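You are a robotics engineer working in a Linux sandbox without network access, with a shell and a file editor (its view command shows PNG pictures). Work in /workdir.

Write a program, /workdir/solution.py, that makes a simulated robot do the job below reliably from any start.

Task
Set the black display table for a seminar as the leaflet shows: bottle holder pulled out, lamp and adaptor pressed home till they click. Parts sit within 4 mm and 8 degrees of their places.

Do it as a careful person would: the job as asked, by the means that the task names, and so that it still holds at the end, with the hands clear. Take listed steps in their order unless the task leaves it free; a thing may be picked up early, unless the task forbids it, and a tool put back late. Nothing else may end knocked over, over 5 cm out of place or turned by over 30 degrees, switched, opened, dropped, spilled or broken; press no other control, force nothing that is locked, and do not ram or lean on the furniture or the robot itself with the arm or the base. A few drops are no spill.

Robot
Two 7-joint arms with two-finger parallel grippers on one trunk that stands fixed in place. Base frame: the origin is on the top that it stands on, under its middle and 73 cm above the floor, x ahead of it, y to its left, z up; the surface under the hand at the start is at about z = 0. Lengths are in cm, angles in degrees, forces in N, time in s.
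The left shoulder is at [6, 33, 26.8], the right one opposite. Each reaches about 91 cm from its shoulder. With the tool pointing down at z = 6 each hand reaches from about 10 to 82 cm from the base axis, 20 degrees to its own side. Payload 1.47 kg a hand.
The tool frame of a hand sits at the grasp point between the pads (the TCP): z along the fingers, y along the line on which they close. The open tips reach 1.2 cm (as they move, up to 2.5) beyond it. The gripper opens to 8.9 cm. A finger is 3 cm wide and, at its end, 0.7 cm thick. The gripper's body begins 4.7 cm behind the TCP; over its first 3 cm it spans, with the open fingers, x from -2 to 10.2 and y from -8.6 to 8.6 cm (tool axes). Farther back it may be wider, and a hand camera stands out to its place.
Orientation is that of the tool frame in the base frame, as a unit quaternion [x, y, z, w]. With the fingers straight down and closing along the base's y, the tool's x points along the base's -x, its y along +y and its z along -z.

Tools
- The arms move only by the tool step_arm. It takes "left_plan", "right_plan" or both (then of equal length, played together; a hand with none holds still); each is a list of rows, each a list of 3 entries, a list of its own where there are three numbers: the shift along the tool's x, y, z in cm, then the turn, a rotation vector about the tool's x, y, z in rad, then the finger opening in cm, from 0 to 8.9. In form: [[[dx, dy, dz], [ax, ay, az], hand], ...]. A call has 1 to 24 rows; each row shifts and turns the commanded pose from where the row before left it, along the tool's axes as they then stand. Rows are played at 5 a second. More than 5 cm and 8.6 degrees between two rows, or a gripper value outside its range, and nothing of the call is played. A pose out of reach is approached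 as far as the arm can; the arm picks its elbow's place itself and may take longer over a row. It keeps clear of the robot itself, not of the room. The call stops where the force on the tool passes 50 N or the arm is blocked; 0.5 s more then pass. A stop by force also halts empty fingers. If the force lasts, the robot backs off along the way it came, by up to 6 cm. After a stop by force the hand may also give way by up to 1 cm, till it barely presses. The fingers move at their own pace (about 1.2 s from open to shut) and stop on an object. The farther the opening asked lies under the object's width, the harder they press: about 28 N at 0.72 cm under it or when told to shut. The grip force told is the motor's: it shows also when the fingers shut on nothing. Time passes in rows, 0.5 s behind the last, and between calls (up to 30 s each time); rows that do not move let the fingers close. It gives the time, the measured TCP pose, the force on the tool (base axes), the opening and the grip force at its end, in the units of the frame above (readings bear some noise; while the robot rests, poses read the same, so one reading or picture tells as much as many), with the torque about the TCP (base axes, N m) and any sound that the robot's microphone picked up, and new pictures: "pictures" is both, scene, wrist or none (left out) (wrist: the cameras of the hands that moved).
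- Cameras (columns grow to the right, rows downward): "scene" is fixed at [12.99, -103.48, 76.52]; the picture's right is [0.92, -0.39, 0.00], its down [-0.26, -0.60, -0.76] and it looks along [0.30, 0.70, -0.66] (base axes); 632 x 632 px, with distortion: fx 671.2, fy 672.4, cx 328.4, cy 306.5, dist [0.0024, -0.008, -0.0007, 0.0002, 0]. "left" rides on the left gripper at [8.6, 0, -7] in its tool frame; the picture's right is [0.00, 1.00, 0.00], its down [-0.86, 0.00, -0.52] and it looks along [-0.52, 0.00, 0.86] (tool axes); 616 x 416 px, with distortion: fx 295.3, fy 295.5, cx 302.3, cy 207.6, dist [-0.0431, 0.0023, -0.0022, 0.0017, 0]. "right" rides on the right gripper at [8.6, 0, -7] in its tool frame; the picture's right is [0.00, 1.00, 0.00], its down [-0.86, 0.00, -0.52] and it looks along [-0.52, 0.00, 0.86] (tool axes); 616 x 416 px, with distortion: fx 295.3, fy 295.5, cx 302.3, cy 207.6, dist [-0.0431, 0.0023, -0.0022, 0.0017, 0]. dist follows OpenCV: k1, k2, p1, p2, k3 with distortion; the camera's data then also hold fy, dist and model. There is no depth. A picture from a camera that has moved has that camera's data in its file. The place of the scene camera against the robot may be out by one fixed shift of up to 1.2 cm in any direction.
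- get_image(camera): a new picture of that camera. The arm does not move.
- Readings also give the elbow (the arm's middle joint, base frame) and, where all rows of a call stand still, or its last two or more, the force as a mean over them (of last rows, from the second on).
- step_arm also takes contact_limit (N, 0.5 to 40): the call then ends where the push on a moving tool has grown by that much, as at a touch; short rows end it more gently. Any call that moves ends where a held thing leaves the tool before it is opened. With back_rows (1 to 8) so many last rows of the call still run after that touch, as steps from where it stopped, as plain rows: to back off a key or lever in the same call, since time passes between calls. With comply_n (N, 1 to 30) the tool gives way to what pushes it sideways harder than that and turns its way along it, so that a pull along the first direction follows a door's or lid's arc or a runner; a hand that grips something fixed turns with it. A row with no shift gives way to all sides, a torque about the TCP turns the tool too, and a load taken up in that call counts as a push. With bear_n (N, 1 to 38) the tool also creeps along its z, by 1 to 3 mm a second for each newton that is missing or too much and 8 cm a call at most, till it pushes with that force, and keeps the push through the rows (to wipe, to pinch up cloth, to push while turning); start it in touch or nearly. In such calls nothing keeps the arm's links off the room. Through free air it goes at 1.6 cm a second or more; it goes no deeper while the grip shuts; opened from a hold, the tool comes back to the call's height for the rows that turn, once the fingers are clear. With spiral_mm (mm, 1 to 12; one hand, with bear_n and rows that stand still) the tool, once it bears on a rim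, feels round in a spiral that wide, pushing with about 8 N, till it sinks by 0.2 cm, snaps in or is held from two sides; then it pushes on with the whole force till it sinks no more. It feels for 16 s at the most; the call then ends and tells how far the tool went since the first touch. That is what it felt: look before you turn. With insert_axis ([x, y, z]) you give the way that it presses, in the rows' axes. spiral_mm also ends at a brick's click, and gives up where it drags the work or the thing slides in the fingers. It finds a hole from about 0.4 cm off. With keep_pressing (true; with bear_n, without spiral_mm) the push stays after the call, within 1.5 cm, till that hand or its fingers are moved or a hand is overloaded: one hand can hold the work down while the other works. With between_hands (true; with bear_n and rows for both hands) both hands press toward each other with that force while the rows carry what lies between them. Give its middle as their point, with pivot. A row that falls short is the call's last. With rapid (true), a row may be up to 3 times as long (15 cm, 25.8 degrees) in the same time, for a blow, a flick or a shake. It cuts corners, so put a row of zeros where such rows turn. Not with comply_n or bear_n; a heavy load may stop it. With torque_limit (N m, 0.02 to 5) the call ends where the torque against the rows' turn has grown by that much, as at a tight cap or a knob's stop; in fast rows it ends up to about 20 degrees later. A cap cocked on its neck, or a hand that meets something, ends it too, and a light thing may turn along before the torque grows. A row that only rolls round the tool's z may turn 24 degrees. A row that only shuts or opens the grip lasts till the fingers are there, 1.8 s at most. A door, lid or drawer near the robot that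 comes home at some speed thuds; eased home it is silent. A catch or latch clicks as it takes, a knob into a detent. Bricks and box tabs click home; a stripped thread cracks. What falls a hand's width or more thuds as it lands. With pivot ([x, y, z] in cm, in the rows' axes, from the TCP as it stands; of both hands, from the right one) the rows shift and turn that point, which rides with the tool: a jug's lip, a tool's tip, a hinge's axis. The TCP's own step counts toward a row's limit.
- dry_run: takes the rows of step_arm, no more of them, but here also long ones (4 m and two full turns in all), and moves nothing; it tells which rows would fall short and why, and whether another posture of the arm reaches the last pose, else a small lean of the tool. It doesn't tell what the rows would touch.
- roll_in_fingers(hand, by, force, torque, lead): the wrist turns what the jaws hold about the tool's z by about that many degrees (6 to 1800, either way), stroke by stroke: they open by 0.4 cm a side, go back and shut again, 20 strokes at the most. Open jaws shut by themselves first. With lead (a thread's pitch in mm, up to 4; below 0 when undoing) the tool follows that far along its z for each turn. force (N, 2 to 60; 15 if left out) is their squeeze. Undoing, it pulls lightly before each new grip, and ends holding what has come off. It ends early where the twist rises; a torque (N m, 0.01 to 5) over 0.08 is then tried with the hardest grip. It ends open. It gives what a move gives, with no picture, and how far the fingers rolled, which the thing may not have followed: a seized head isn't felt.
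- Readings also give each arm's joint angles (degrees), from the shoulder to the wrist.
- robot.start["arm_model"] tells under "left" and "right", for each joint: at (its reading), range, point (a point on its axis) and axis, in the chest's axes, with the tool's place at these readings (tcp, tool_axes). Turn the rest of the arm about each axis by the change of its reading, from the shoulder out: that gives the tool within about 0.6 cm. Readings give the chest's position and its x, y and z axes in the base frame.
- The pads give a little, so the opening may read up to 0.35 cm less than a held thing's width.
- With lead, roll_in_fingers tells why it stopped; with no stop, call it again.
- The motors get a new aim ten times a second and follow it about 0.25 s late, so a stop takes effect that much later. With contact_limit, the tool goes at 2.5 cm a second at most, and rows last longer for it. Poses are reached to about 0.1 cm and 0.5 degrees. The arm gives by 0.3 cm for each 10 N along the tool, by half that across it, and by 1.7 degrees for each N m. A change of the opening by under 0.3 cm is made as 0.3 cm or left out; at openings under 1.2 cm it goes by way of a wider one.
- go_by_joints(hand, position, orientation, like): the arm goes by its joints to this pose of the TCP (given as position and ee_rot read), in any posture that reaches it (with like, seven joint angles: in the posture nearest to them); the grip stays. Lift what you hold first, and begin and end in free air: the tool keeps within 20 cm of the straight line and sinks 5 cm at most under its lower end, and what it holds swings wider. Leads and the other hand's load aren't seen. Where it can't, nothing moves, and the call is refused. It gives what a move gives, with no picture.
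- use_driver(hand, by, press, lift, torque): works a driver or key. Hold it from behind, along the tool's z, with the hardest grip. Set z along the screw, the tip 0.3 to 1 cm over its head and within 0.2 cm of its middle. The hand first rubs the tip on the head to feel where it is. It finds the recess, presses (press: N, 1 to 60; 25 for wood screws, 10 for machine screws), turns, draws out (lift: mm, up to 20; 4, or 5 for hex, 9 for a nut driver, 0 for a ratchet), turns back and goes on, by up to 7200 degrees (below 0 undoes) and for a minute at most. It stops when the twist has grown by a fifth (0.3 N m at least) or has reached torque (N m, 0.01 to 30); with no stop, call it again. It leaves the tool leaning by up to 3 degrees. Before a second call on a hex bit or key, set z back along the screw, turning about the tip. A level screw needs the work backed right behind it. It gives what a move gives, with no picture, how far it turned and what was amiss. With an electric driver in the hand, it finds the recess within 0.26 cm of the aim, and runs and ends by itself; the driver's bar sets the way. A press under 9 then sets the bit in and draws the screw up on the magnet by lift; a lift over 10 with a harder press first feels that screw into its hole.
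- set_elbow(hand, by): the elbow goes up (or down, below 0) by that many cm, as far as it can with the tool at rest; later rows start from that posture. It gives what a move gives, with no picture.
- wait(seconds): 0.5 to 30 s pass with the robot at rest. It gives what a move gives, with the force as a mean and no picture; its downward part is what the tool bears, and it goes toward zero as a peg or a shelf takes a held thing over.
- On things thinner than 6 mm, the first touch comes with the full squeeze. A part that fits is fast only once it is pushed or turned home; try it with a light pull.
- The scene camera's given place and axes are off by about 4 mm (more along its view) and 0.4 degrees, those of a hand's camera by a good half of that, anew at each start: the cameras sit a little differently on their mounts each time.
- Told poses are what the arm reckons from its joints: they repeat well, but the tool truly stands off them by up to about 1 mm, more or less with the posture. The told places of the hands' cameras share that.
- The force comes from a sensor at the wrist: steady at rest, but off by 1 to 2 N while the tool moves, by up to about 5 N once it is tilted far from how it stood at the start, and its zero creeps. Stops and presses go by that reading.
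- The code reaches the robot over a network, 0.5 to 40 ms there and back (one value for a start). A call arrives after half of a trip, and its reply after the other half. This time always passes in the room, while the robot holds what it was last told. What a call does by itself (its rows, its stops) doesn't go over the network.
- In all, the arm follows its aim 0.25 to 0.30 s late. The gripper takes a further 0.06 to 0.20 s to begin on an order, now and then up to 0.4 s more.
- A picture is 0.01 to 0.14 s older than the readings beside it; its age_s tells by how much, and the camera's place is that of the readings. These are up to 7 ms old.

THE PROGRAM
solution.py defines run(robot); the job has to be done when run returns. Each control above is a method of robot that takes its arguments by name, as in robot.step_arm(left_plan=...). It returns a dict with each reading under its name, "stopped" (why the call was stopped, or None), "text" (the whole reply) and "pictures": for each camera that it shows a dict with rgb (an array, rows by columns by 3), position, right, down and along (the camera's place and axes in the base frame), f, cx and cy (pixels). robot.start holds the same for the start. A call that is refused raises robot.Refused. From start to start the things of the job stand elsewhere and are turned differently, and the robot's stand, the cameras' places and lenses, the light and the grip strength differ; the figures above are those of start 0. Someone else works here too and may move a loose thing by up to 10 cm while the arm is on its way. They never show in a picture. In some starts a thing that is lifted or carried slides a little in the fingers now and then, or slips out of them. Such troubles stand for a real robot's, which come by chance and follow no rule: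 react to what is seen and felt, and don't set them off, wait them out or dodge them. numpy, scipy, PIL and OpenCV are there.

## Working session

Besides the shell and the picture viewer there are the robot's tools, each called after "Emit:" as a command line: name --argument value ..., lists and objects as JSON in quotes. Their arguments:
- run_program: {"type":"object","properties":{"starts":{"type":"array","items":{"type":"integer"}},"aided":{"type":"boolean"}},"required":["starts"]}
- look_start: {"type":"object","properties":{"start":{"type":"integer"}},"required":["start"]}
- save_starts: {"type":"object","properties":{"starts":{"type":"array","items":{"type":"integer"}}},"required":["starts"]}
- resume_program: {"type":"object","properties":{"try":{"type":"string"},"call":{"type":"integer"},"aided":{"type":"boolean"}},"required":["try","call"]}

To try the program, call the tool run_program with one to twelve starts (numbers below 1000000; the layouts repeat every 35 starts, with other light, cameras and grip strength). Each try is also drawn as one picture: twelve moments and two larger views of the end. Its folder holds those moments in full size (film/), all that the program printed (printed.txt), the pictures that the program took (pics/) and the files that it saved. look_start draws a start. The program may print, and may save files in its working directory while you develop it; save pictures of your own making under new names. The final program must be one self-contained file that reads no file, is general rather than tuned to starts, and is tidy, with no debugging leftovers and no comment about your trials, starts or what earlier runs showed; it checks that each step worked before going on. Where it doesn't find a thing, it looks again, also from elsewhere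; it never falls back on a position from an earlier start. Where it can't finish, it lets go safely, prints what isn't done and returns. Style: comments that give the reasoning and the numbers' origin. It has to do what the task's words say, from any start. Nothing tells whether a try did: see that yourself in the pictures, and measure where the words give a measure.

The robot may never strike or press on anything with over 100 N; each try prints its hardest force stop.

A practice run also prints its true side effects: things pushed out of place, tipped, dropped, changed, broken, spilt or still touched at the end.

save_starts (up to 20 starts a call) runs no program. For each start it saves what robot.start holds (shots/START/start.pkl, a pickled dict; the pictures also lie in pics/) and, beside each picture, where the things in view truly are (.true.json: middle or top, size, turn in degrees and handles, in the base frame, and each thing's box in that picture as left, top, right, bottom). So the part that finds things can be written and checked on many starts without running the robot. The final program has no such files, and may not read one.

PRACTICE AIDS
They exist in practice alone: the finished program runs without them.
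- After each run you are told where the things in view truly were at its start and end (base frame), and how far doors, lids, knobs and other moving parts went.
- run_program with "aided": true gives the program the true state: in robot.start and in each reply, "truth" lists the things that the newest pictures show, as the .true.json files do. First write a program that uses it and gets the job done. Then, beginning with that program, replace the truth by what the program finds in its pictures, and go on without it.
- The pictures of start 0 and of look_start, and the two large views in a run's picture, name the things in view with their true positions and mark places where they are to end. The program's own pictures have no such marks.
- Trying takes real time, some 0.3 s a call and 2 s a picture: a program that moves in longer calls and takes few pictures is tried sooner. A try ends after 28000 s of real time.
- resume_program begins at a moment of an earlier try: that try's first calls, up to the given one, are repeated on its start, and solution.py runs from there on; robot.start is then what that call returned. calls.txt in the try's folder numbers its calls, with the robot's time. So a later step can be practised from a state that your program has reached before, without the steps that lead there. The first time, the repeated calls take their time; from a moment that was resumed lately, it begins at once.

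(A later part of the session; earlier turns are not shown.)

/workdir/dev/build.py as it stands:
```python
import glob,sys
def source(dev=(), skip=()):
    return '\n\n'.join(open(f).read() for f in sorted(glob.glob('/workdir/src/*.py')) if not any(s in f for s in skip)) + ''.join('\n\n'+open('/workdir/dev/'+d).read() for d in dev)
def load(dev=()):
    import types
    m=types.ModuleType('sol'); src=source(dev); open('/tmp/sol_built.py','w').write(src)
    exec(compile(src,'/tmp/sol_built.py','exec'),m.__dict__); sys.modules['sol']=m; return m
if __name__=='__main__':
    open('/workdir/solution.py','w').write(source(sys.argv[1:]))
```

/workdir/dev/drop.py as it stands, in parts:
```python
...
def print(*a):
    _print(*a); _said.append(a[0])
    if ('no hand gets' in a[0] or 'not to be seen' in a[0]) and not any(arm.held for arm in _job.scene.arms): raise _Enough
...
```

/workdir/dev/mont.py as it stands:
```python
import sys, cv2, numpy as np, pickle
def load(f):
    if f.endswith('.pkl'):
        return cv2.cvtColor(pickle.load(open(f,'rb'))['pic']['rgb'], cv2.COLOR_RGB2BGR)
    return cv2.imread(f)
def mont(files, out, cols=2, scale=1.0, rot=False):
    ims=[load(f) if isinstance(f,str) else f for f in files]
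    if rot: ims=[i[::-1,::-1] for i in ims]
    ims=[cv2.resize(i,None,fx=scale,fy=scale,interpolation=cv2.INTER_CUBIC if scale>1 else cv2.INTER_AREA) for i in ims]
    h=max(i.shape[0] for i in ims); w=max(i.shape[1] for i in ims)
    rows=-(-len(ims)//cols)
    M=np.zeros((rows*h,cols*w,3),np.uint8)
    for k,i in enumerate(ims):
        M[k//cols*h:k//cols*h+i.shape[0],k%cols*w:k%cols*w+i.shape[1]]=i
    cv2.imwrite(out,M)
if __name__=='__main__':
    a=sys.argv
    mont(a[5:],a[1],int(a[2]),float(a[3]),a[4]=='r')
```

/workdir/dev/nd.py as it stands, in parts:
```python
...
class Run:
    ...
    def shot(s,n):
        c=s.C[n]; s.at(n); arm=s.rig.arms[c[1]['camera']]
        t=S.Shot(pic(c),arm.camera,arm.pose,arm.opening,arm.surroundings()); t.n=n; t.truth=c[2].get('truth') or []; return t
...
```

View /workdir/v/a.png

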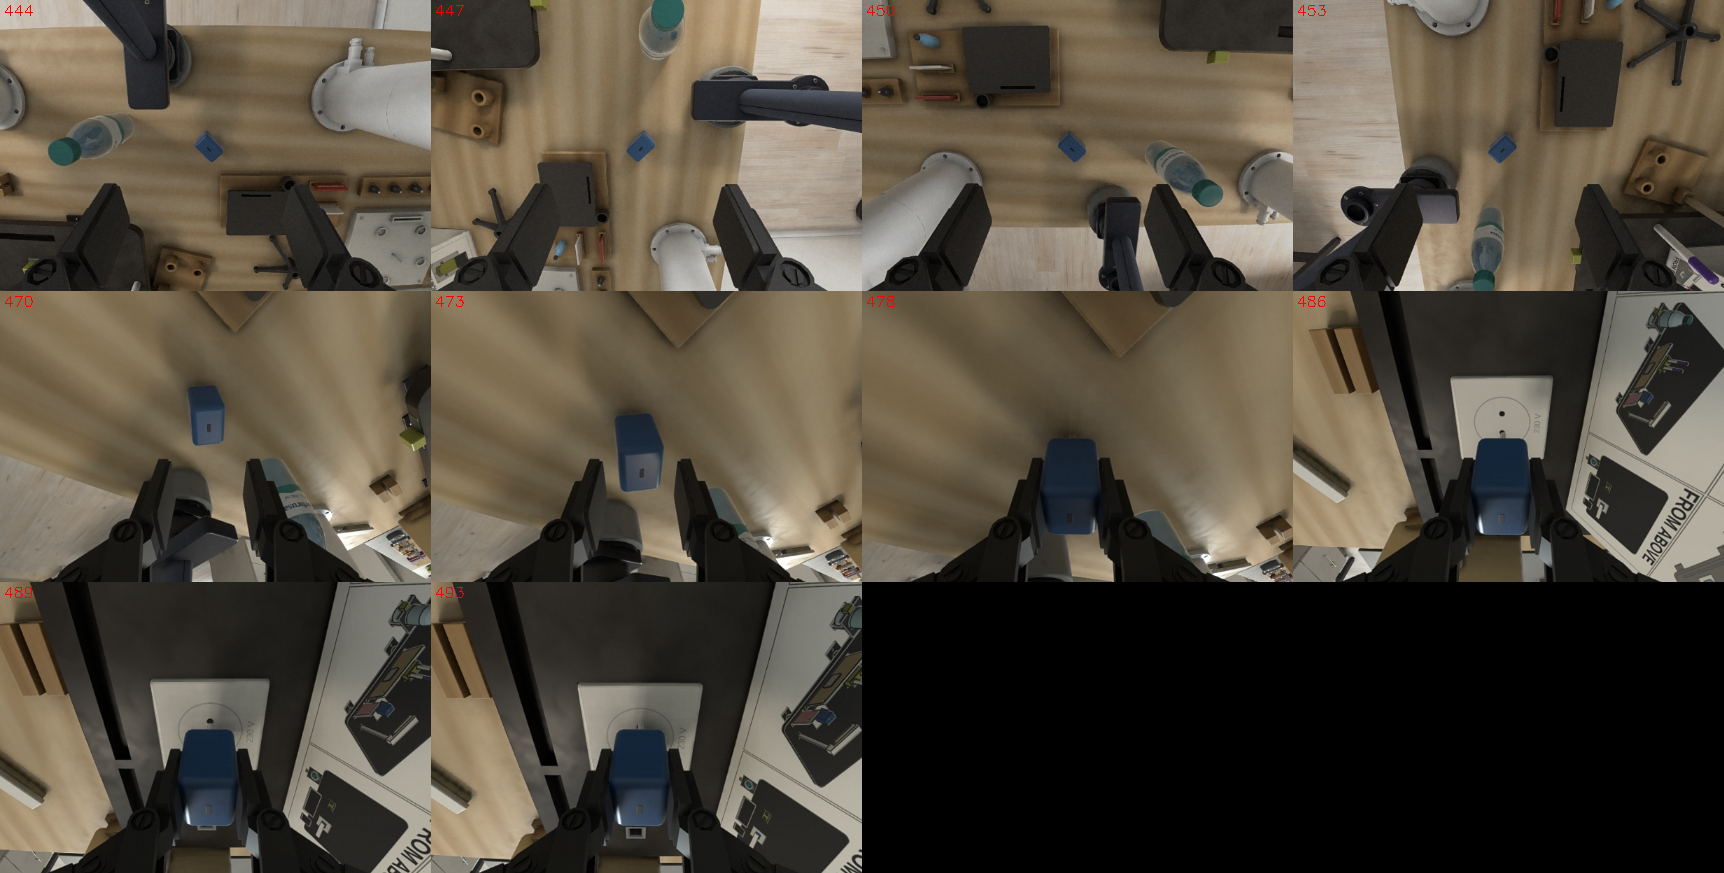

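```bash
cd /workdir/dev && export OMP_NUM_THREADS=1 OPENBLAS_NUM_THREADS=1; awk '/DROPPED second marker/,/!! 415/' ../runs/019_start150/log.txt | cut -c1-170 | head -32; grep JUDGE ../runs/019_start150/log.txt;  grep -E "confirm pen" ../runs/019_*/log.txt; python3 - <<'E'
from nd import *
R=Run('019_start150')
ns=[n for n in R.pics if 365<=n<=392][:4]+[n for n in R.pics if 108<n<120]
R2=Run('019_start137'); 
ims=[R.shot(n).raw[...,::-1] for n in ns]+[R2.shot(n).raw[...,::-1] for n in R2.pics if 82<n<96]
mont([(255*(i/255.)**.7).astype(np.uint8) for i in ims],'/workdir/v/a.png',4,.7)
E
```

```text
DROPPED second marker 346 from [8.0, 28.0, 19.0] to [([2.5, 36.3, 7.1], -90.0, 0), ([2.5, 30.3, 7.1], -90.0, 0)]
!! 346 Trouble: the second marker was let fall
  LETGO second marker True [37.45, 25.78, 23.77]
  360 locate second marker 4 ([7.8, 40.5, 0.7], 'up', [-0.0, 1.0, -0.0]) err [5.27, 4.16, -6.4] yaw 0.0 tilt 0
== second marker 360 714.7 cpu 147.0
  plan second marker left 2.63 width 1.4 tilt 0.0
  365 check second marker True 0.89/66 err [5.29, 3.91, -6.4] yaw 0.0 tilt 0
  368 check second marker True 0.74/66 err [5.29, 3.61, -6.4] yaw 0.0 tilt 0
  373 rest 0.65/38 moved [-0.1, -0.01, 0.0] ang 0.0 err [3.38, 5.42, 6.37] yaw 0.0 tilt 0
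  381 hand 0.40/70 0.35 moved [0.0, 0.0, 0.0] ang 0.0 err [11.64, 17.3, -15.49] yaw 0.0 tilt 0
      shift [0.0, 0.0, 0.0] 0.00/0
  384 hand 0.38/69 0.41 moved [0.0, 0.0, 0.0] ang 0.0 err [8.76, 17.27, -15.42] yaw 0.0 tilt 0
      shift [0.0, 0.0, 0.0] 0.00/0
   # 386 step_arm 755.2 stopped in row 6 (left hand): TOUCH
  388 hand 0.43/65 0.45 moved [0.0, 0.0, 0.0] ang 0.0 err [-0.66, -0.02, 1.0] yaw 0.0 tilt 9
   # 389 step_arm 757.6 stopped in row 3 (left hand): TOUCH
   # 390 step_arm 774.7 the left tool went since the first touch: [0.29, -0.46, -0.14]
      SPIRAL [38.92, 4.07, 17.28]
  392 insert False off [0.06, -0.69, 2.91]
  395 hand 0.28/64 0.30 moved [0.0, 0.0, 0.0] ang 0.0 err [-0.74, -0.03, 1.12] yaw 0.0 tilt 15
      shift [0.0, 0.0, 0.0] 0.00/0
  398 hand 0.32/69 0.29 moved [0.0, 0.0, 0.0] ang 0.0 err [-0.73, -0.03, 1.2] yaw 0.0 tilt 15
      shift [0.0, 0.0, 0.0] 0.00/0
   # 400 step_arm 786.2 stopped in row 7 (left hand): TOUCH
  402 hand 0.31/67 0.27 moved [0.0, 0.0, 0.0] ang 0.0 err [-0.71, 0.02, 1.21] yaw 0.0 tilt 15
   # 403 step_arm 788.6 stopped in row 3 (left hand): TOUCH
  403 insert False off [0.01, -0.01, 2.92]
  406 hand 0.33/66 0.29 moved [0.0, 0.0, 0.0] ang 0.0 err [-0.74, -0.0, 1.19] yaw 0.0 tilt 15
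      shift [0.0, 0.0, 0.0] 0.00/0
  409 hand 0.33/67 0.30 moved [0.0, 0.0, 0.0] ang 0.0 err [-0.79, -0.0, 1.23] yaw 0.0 tilt 16
      shift [0.0, 0.0, 0.0] 0.00/0
   # 411 step_arm 798.6 stopped in row 7 (left hand): TOUCH
../runs/019_start137/log.txt:  135 confirm pen block True 1.00/46 off 0.11 1.6 err [0.0, 0.06, 0.08] yaw -0.8 tilt 180
../runs/019_start137/log.txt:  162 confirm pen block True 0.98/116 off 0.06 0.2 err [-0.01, -0.11, -3.07] yaw -0.1 tilt 179
../runs/019_start141/log.txt:  180 confirm pen block True 0.91/21 off 0.18 1.8 err [-0.1, 0.09, 0.08] yaw -0.4 tilt 0
../runs/019_start150/log.txt:  197 confirm pen block True 0.89/18 off 0.13 0.4 err [0.21, 0.03, -2.27] yaw 0.3 tilt 180
```

View /workdir/v/a.png

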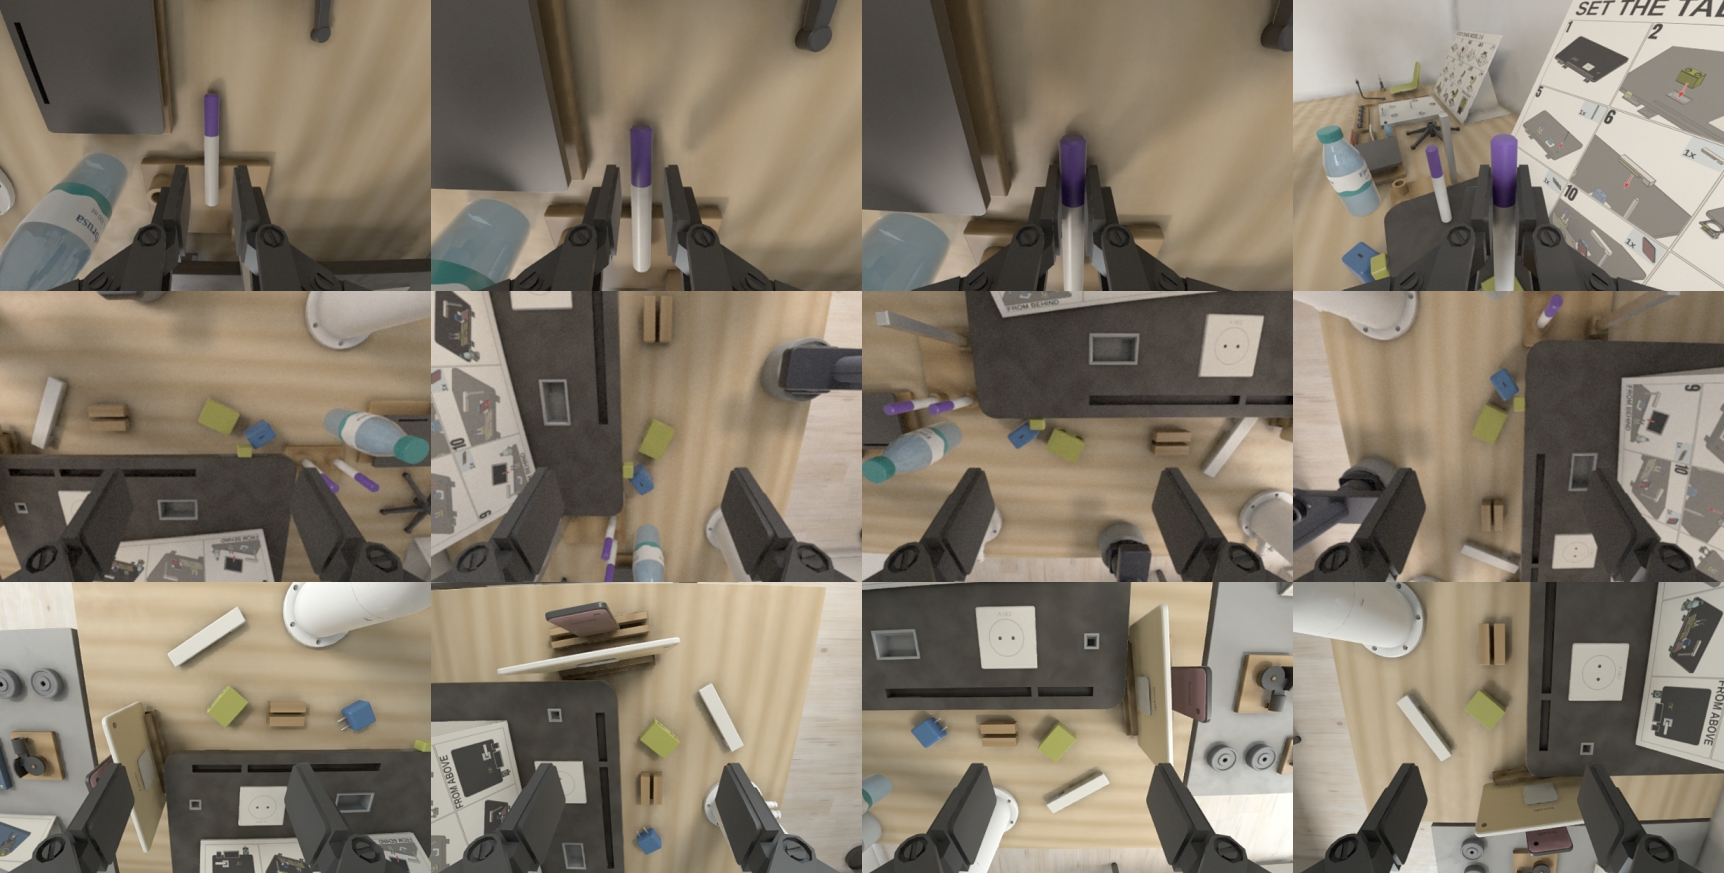

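```bash
cd /workdir/dev && export OMP_NUM_THREADS=1 OPENBLAS_NUM_THREADS=1; awk '/DROPPED lamp post/,/782 locate/' ../runs/019_start141/log.txt | grep -v "shift\|TOUCH" | cut -c1-170 | head -40; python3 - <<'E'
from nd import *
R=Run('019_start141')
ns=[n for n in R.pics if 680<=n<=782 and R.C[n][1]['camera']!='scene']; print(ns)
ns=[ns[i] for i in (0,2,4,6,8,9,10,12,14,15) if i<len(ns)]
R2=Run('019_start150'); 
ims=[cv2.putText(R.shot(n).raw[...,::-1].copy(),str(n),(3,25),0,.9,(0,0,255),2) for n in ns]+[R2.shot(n).raw[...,::-1] for n in R2.pics if 1233<n<1246][:2]
mont([(255*(i/255.)**.7).astype(np.uint8) for i in ims],'/workdir/v/a.png',4,.7)
E
```

```text
DROPPED lamp post 607 from [21.0, 30.0, 19.0] to [([21.4, 29.6, 9.7], -126.0, 0)]
!! 607 Trouble: the lamp post was let fall
  LETGO lamp post True [51.21, 7.84, 26.4]
  621 locate lamp post 4 ([20.9, 30.1, 9.6], 'up', [0.0, 0.08, 1.0]) err [-0.56, 0.49, -0.13] yaw -1.5 tilt 0
== lamp post 621 1070.9 cpu 198.01
  plan lamp post right 0.0 width 1.2 tilt 4.71
  625 check lamp post True 1.00/124 err [-0.54, 0.51, -0.13] yaw -0.4 tilt 0
  628 check lamp post True 0.98/126 err [-0.53, 0.53, -0.13] yaw 2.0 tilt 0
  633 rest 0.96/100 moved [-0.09, -0.05, -0.0] ang 0.0 err [0.06, -0.77, 0.08] yaw 1.8 tilt 0
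  640 hand 0.86/104 0.94 moved [0.0, 0.0, 0.0] ang 0.0 err [51.86, 11.47, -9.66] yaw 35.8 tilt 0
  643 hand 0.95/103 0.93 moved [0.0, 0.0, 0.0] ang 0.0 err [51.89, 11.43, -6.77] yaw 35.8 tilt 0
   # 651 step_arm 1113.8 heard: snap
  655 insert True off [0.14, -0.02, -0.14]
  659 confirm lamp post True 0.98/191 off 0.06 0.5 err [-11.62, -51.89, 3.02] yaw 36.1 tilt 0
== lamp head 659 1121.5 cpu 200.35
  plan lamp head right 5.0 width 2.6 tilt 30.0
  664 check lamp head True 1.00/122 err [-0.06, -0.01, -0.0] yaw 0.1 tilt 0
  667 check lamp head True 1.00/95 err [-0.06, -0.02, -0.0] yaw 0.1 tilt 0
  672 rest 0.76/66 moved [0.0, 0.04, -0.0] ang 0.0 err [0.05, 0.02, 0.03] yaw 0.2 tilt 0
   # 675 step_arm 1142.4 heard: thud
DROPPED lamp head 678 from [-4.0, -20.0, 14.0] to [([-7.7, -20.5, 1.0], -150.0, 0)]
!! 678 Trouble: the lamp head was let fall
  LETGO lamp head True [22.95, -44.48, 16.38]
  692 locate lamp head 4 ([-10.8, -18.1, 1.3], 'up', [0.0, -1.0, 0.0]) err [-3.18, 2.37, 0.3] yaw 19.8 tilt 0
== lamp head 692 1162.9 cpu 226.12
  detour lamp head (np.float64(12.9), [9.0, -15.0, 1.3])
  plan lamp head right 9.79 width 2.0 tilt 30.0
  697 check lamp head True 0.89/122 err [-3.15, 2.3, 0.3] yaw 19.9 tilt 0
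  700 check lamp head True 0.88/120 err [-3.14, 2.3, 0.3] yaw 19.9 tilt 0
  705 rest 0.75/80 moved [0.01, -0.01, 0.0] ang 0.0 err [3.52, -0.27, 1.69] yaw 19.8 tilt 0
  711 hand 0.41/85 0.52 moved [-0.01, 1.01, -0.01] ang 0.33 err [-5.58, 26.37, 16.88] yaw -29.9 tilt 0
  714 hand 0.53/96 0.64 moved [-0.01, -3.29, 0.06] ang 0.62 err [-5.39, 19.1, 17.0] yaw -29.9 tilt 0
   # 728 step_arm 1236.3 heard: snap
  733 insert True off [-0.09, 0.05, -2.45]
   # 735 step_arm 1244.2 heard: pop
   # 739 go_by_joints 1248.4 heard: thud
  745 confirm lamp head False 0.14/357 off 0.10 0.0 err [17.54, 3.78, 20.01] yaw -29.9 tilt 0
!! 745 Trouble: the lamp head did not stay where it was put
  757 locate lamp head 4 ([8.0, -1.5, 7.7], 'up', [0.0, 0.0, 1.0]) err [15.7, 19.01, 6.7] yaw -28.7 tilt 0
  757 ends lamp head 1.32 -150.0
[683, 686, 689, 692, 697, 700, 705, 711, 714, 737, 742, 745, 748, 751, 754, 757, 762, 765, 773, 776, 779, 782]
```

View /workdir/v/a.png

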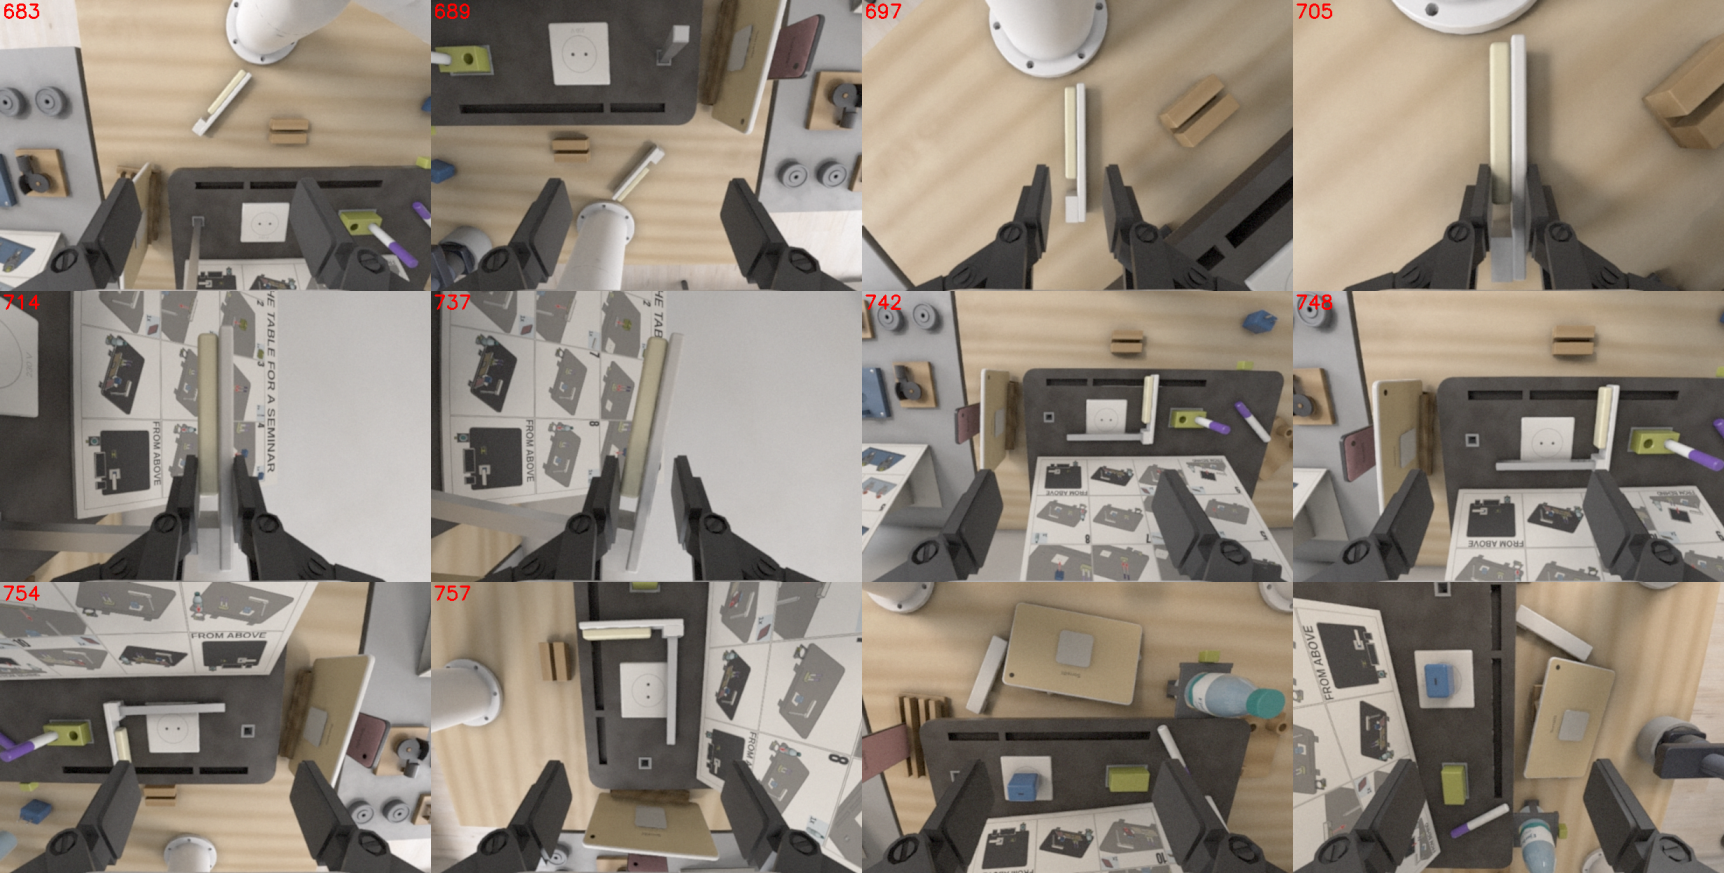

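```bash
cd /workdir/dev && sed -n 62,175p ../src/30_camera.py
```

```text
class Shot:
    """One picture of a hand's camera. The fingers and the robot's body hide part of it."""

    def __init__(self, picture, camera, tool, opening, body):
        self.camera, self.tool = camera, tool
        self.raw = picture["rgb"]
        self.focal = np.array([picture["f"], picture.get("fy", picture["f"])])
        self.centre = np.array([picture["cx"], picture["cy"]])
        self.dist = np.array(picture.get("dist", np.zeros(5)), float)
        self.told = at(*picture["position"])
        self.told[:3, :3] = Rotation.from_matrix(
            np.column_stack([picture["right"], picture["down"], picture["along"]])).as_matrix()
        self.own = [box.placed(tool) for box in finger_boxes(opening)]
        self.smooth = cv2.GaussianBlur(self.raw.astype(np.float32), (0, 0), 0.6)
        self.maps = {}
        if camera.gain is None:
            # Till the socket plate has been seen, the palest things stand in for it.
            pixels = self.smooth.reshape(-1, 3)
            palest = pixels.min(axis=1)
            camera.gain = 200 / np.median(pixels[palest >= np.percentile(palest, 88)], axis=0)
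        # The picture's corners lie 52 degrees off its middle.
        centres = body[:, :3] - self.eye
        self.body = body[centres @ self.pose[:3, 2] + body[:, 3] > 0.6 * length(centres)]

    @property
    def pose(self):
        return self.told @ self.camera.error

    @property
    def eye(self):
        return place_of(self.pose)

    def painted(self, paint):
        key = (paint, *self.camera.gain)
        if key not in self.maps:
            self.maps[key] = paint_map(self.smooth * self.camera.gain, paint).astype(np.float32)
        return self.maps[key]

    def project(self, points):
        local = carry(inverse(self.pose), points)
        # Far outside the picture the lens model folds back, so such rays are clipped.
        x, y = np.moveaxis(np.clip(local[..., :2] / np.maximum(local[..., 2:], 0.1), -1.8, 1.8), -1, 0)
        k1, k2, p1, p2, k3 = self.dist
        r2 = x * x + y * y
        radial = 1 + r2 * (k1 + r2 * (k2 + r2 * k3))
        return self.centre + self.focal * np.stack([x * radial + 2 * p1 * x * y + p2 * (r2 + 2 * x * x),
                                                    y * radial + 2 * p2 * x * y + p1 * (r2 + 2 * y * y)], axis=-1)

    def sees(self, points, boxes=(), border=4):
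        """Which points are in the picture and not behind the fingers or the boxes."""
        points = np.atleast_2d(points)
        pixels = self.project(points)
        seen = ((pixels > border) & (pixels < np.array(self.raw.shape[1::-1]) - 1 - border)).all(axis=1)
        seen &= (points - self.eye) @ self.pose[:3, 2] > 2
        for box, margin in [(box, 0.0) for box in self.own] + [(box, 0.15) for box in boxes]:
            seen[seen] = ~box.hides(self.eye, points[seen], margin)
        rays, centres = points[seen] - self.eye, self.body[:, :3] - self.eye
        ahead = unit(rays) @ centres.T
        seen[seen] = ~((ahead > 0) & (ahead < length(rays)[:, None])
                       & ((centres ** 2).sum(axis=1) - ahead ** 2 < self.body[:, 3] ** 2)).any(axis=1)
        return seen

    def lines(self, shape, pose, boxes):
        """The lines of the shape that this picture should show."""
        lines = shape.lines(carry(inverse(pose), self.eye))
        if not len(lines):
            return lines
        return lines.only(self.sees(carry(pose, lines.points + 0.02 * lines.outward), boxes))

    def draw(self, lines, pose):
        """The lines' pixels, and unit vectors across them that point outward."""
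        pixels = self.project(carry(pose, lines.points))
        onward = unit(self.project(carry(pose, lines.points + 0.02 * lines.directions)) - pixels)
        across = onward[:, ::-1] * [1, -1]
        outward = self.project(carry(pose, lines.points + 0.02 * lines.outward)) - pixels
        return pixels, across * np.where((across * outward).sum(axis=1) < 0, -1, 1)[:, None]

    def edge_strength(self, pixels, across, paints, reach):
        """Offsets across each line (pixels), and how much each looks like its edge."""
        offsets = np.arange(-reach - 2, reach + 2.1, 0.5)
        spots = pixels[:, None] + offsets[:, None] * across[:, None]
        sideways = 1.2 * across[:, None, ::-1] * [1, -1]
        colour = sum(pick(self.smooth, spots + k * sideways) for k in (-1, 0, 1)) / 3
        change = colour[:, 5:-3] - colour[:, 3:-5]
        # Contrast counts against the brightness there; 25 levels keep grain in the dark down.
        strength = length(change) / (length(colour[:, 1:-7] + colour[:, 7:-1]) / 2 + 25)
        for paint in set(paints) - {""}:
            rows = paints == paint
            if paint in ("light", "dark"):
                strength[rows] *= (change[rows].sum(axis=-1) < 0) == (paint == "light")
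            else:
                match = pick(self.painted(paint), spots[rows])
                strength[rows] *= 0.25 + 0.75 * np.clip(match[:, :-8] - match[:, 8:], 0, 1)
        return offsets[4:-4], strength

    def edges(self, pixels, across, paints, reach):
        """The best edge within reach across each line: its offset, and a weight 0 to 1."""
        offsets, strength = self.edge_strength(pixels, across, paints, reach + 0.5)
        before, middle, after = strength[:, :-2], strength[:, 1:-1], strength[:, 2:]
        offsets = offsets[1:-1]
        merit = np.sqrt(middle) * (middle >= before) * (middle > after) * np.exp(-0.5 * (offsets / reach) ** 2)
        best = (np.arange(len(pixels)), merit.argmax(axis=1))
        bend = np.minimum(before[best] - 2 * middle[best] + after[best], -1e-9)
        offset = offsets[best[1]] + 0.25 * np.clip((before[best] - after[best]) / bend, -1, 1)
        return offset, (merit[best] > 0) * step_up(middle[best], 0.015, 0.07)

    def slopes(self, points, across):
        """Pixels across each line for a cm along each base axis."""
        pixels = self.project(points)
        return np.column_stack([((self.project(points + 0.01 * axis) - pixels) * across).sum(axis=1) * 100
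                                for axis in np.eye(3)])
```

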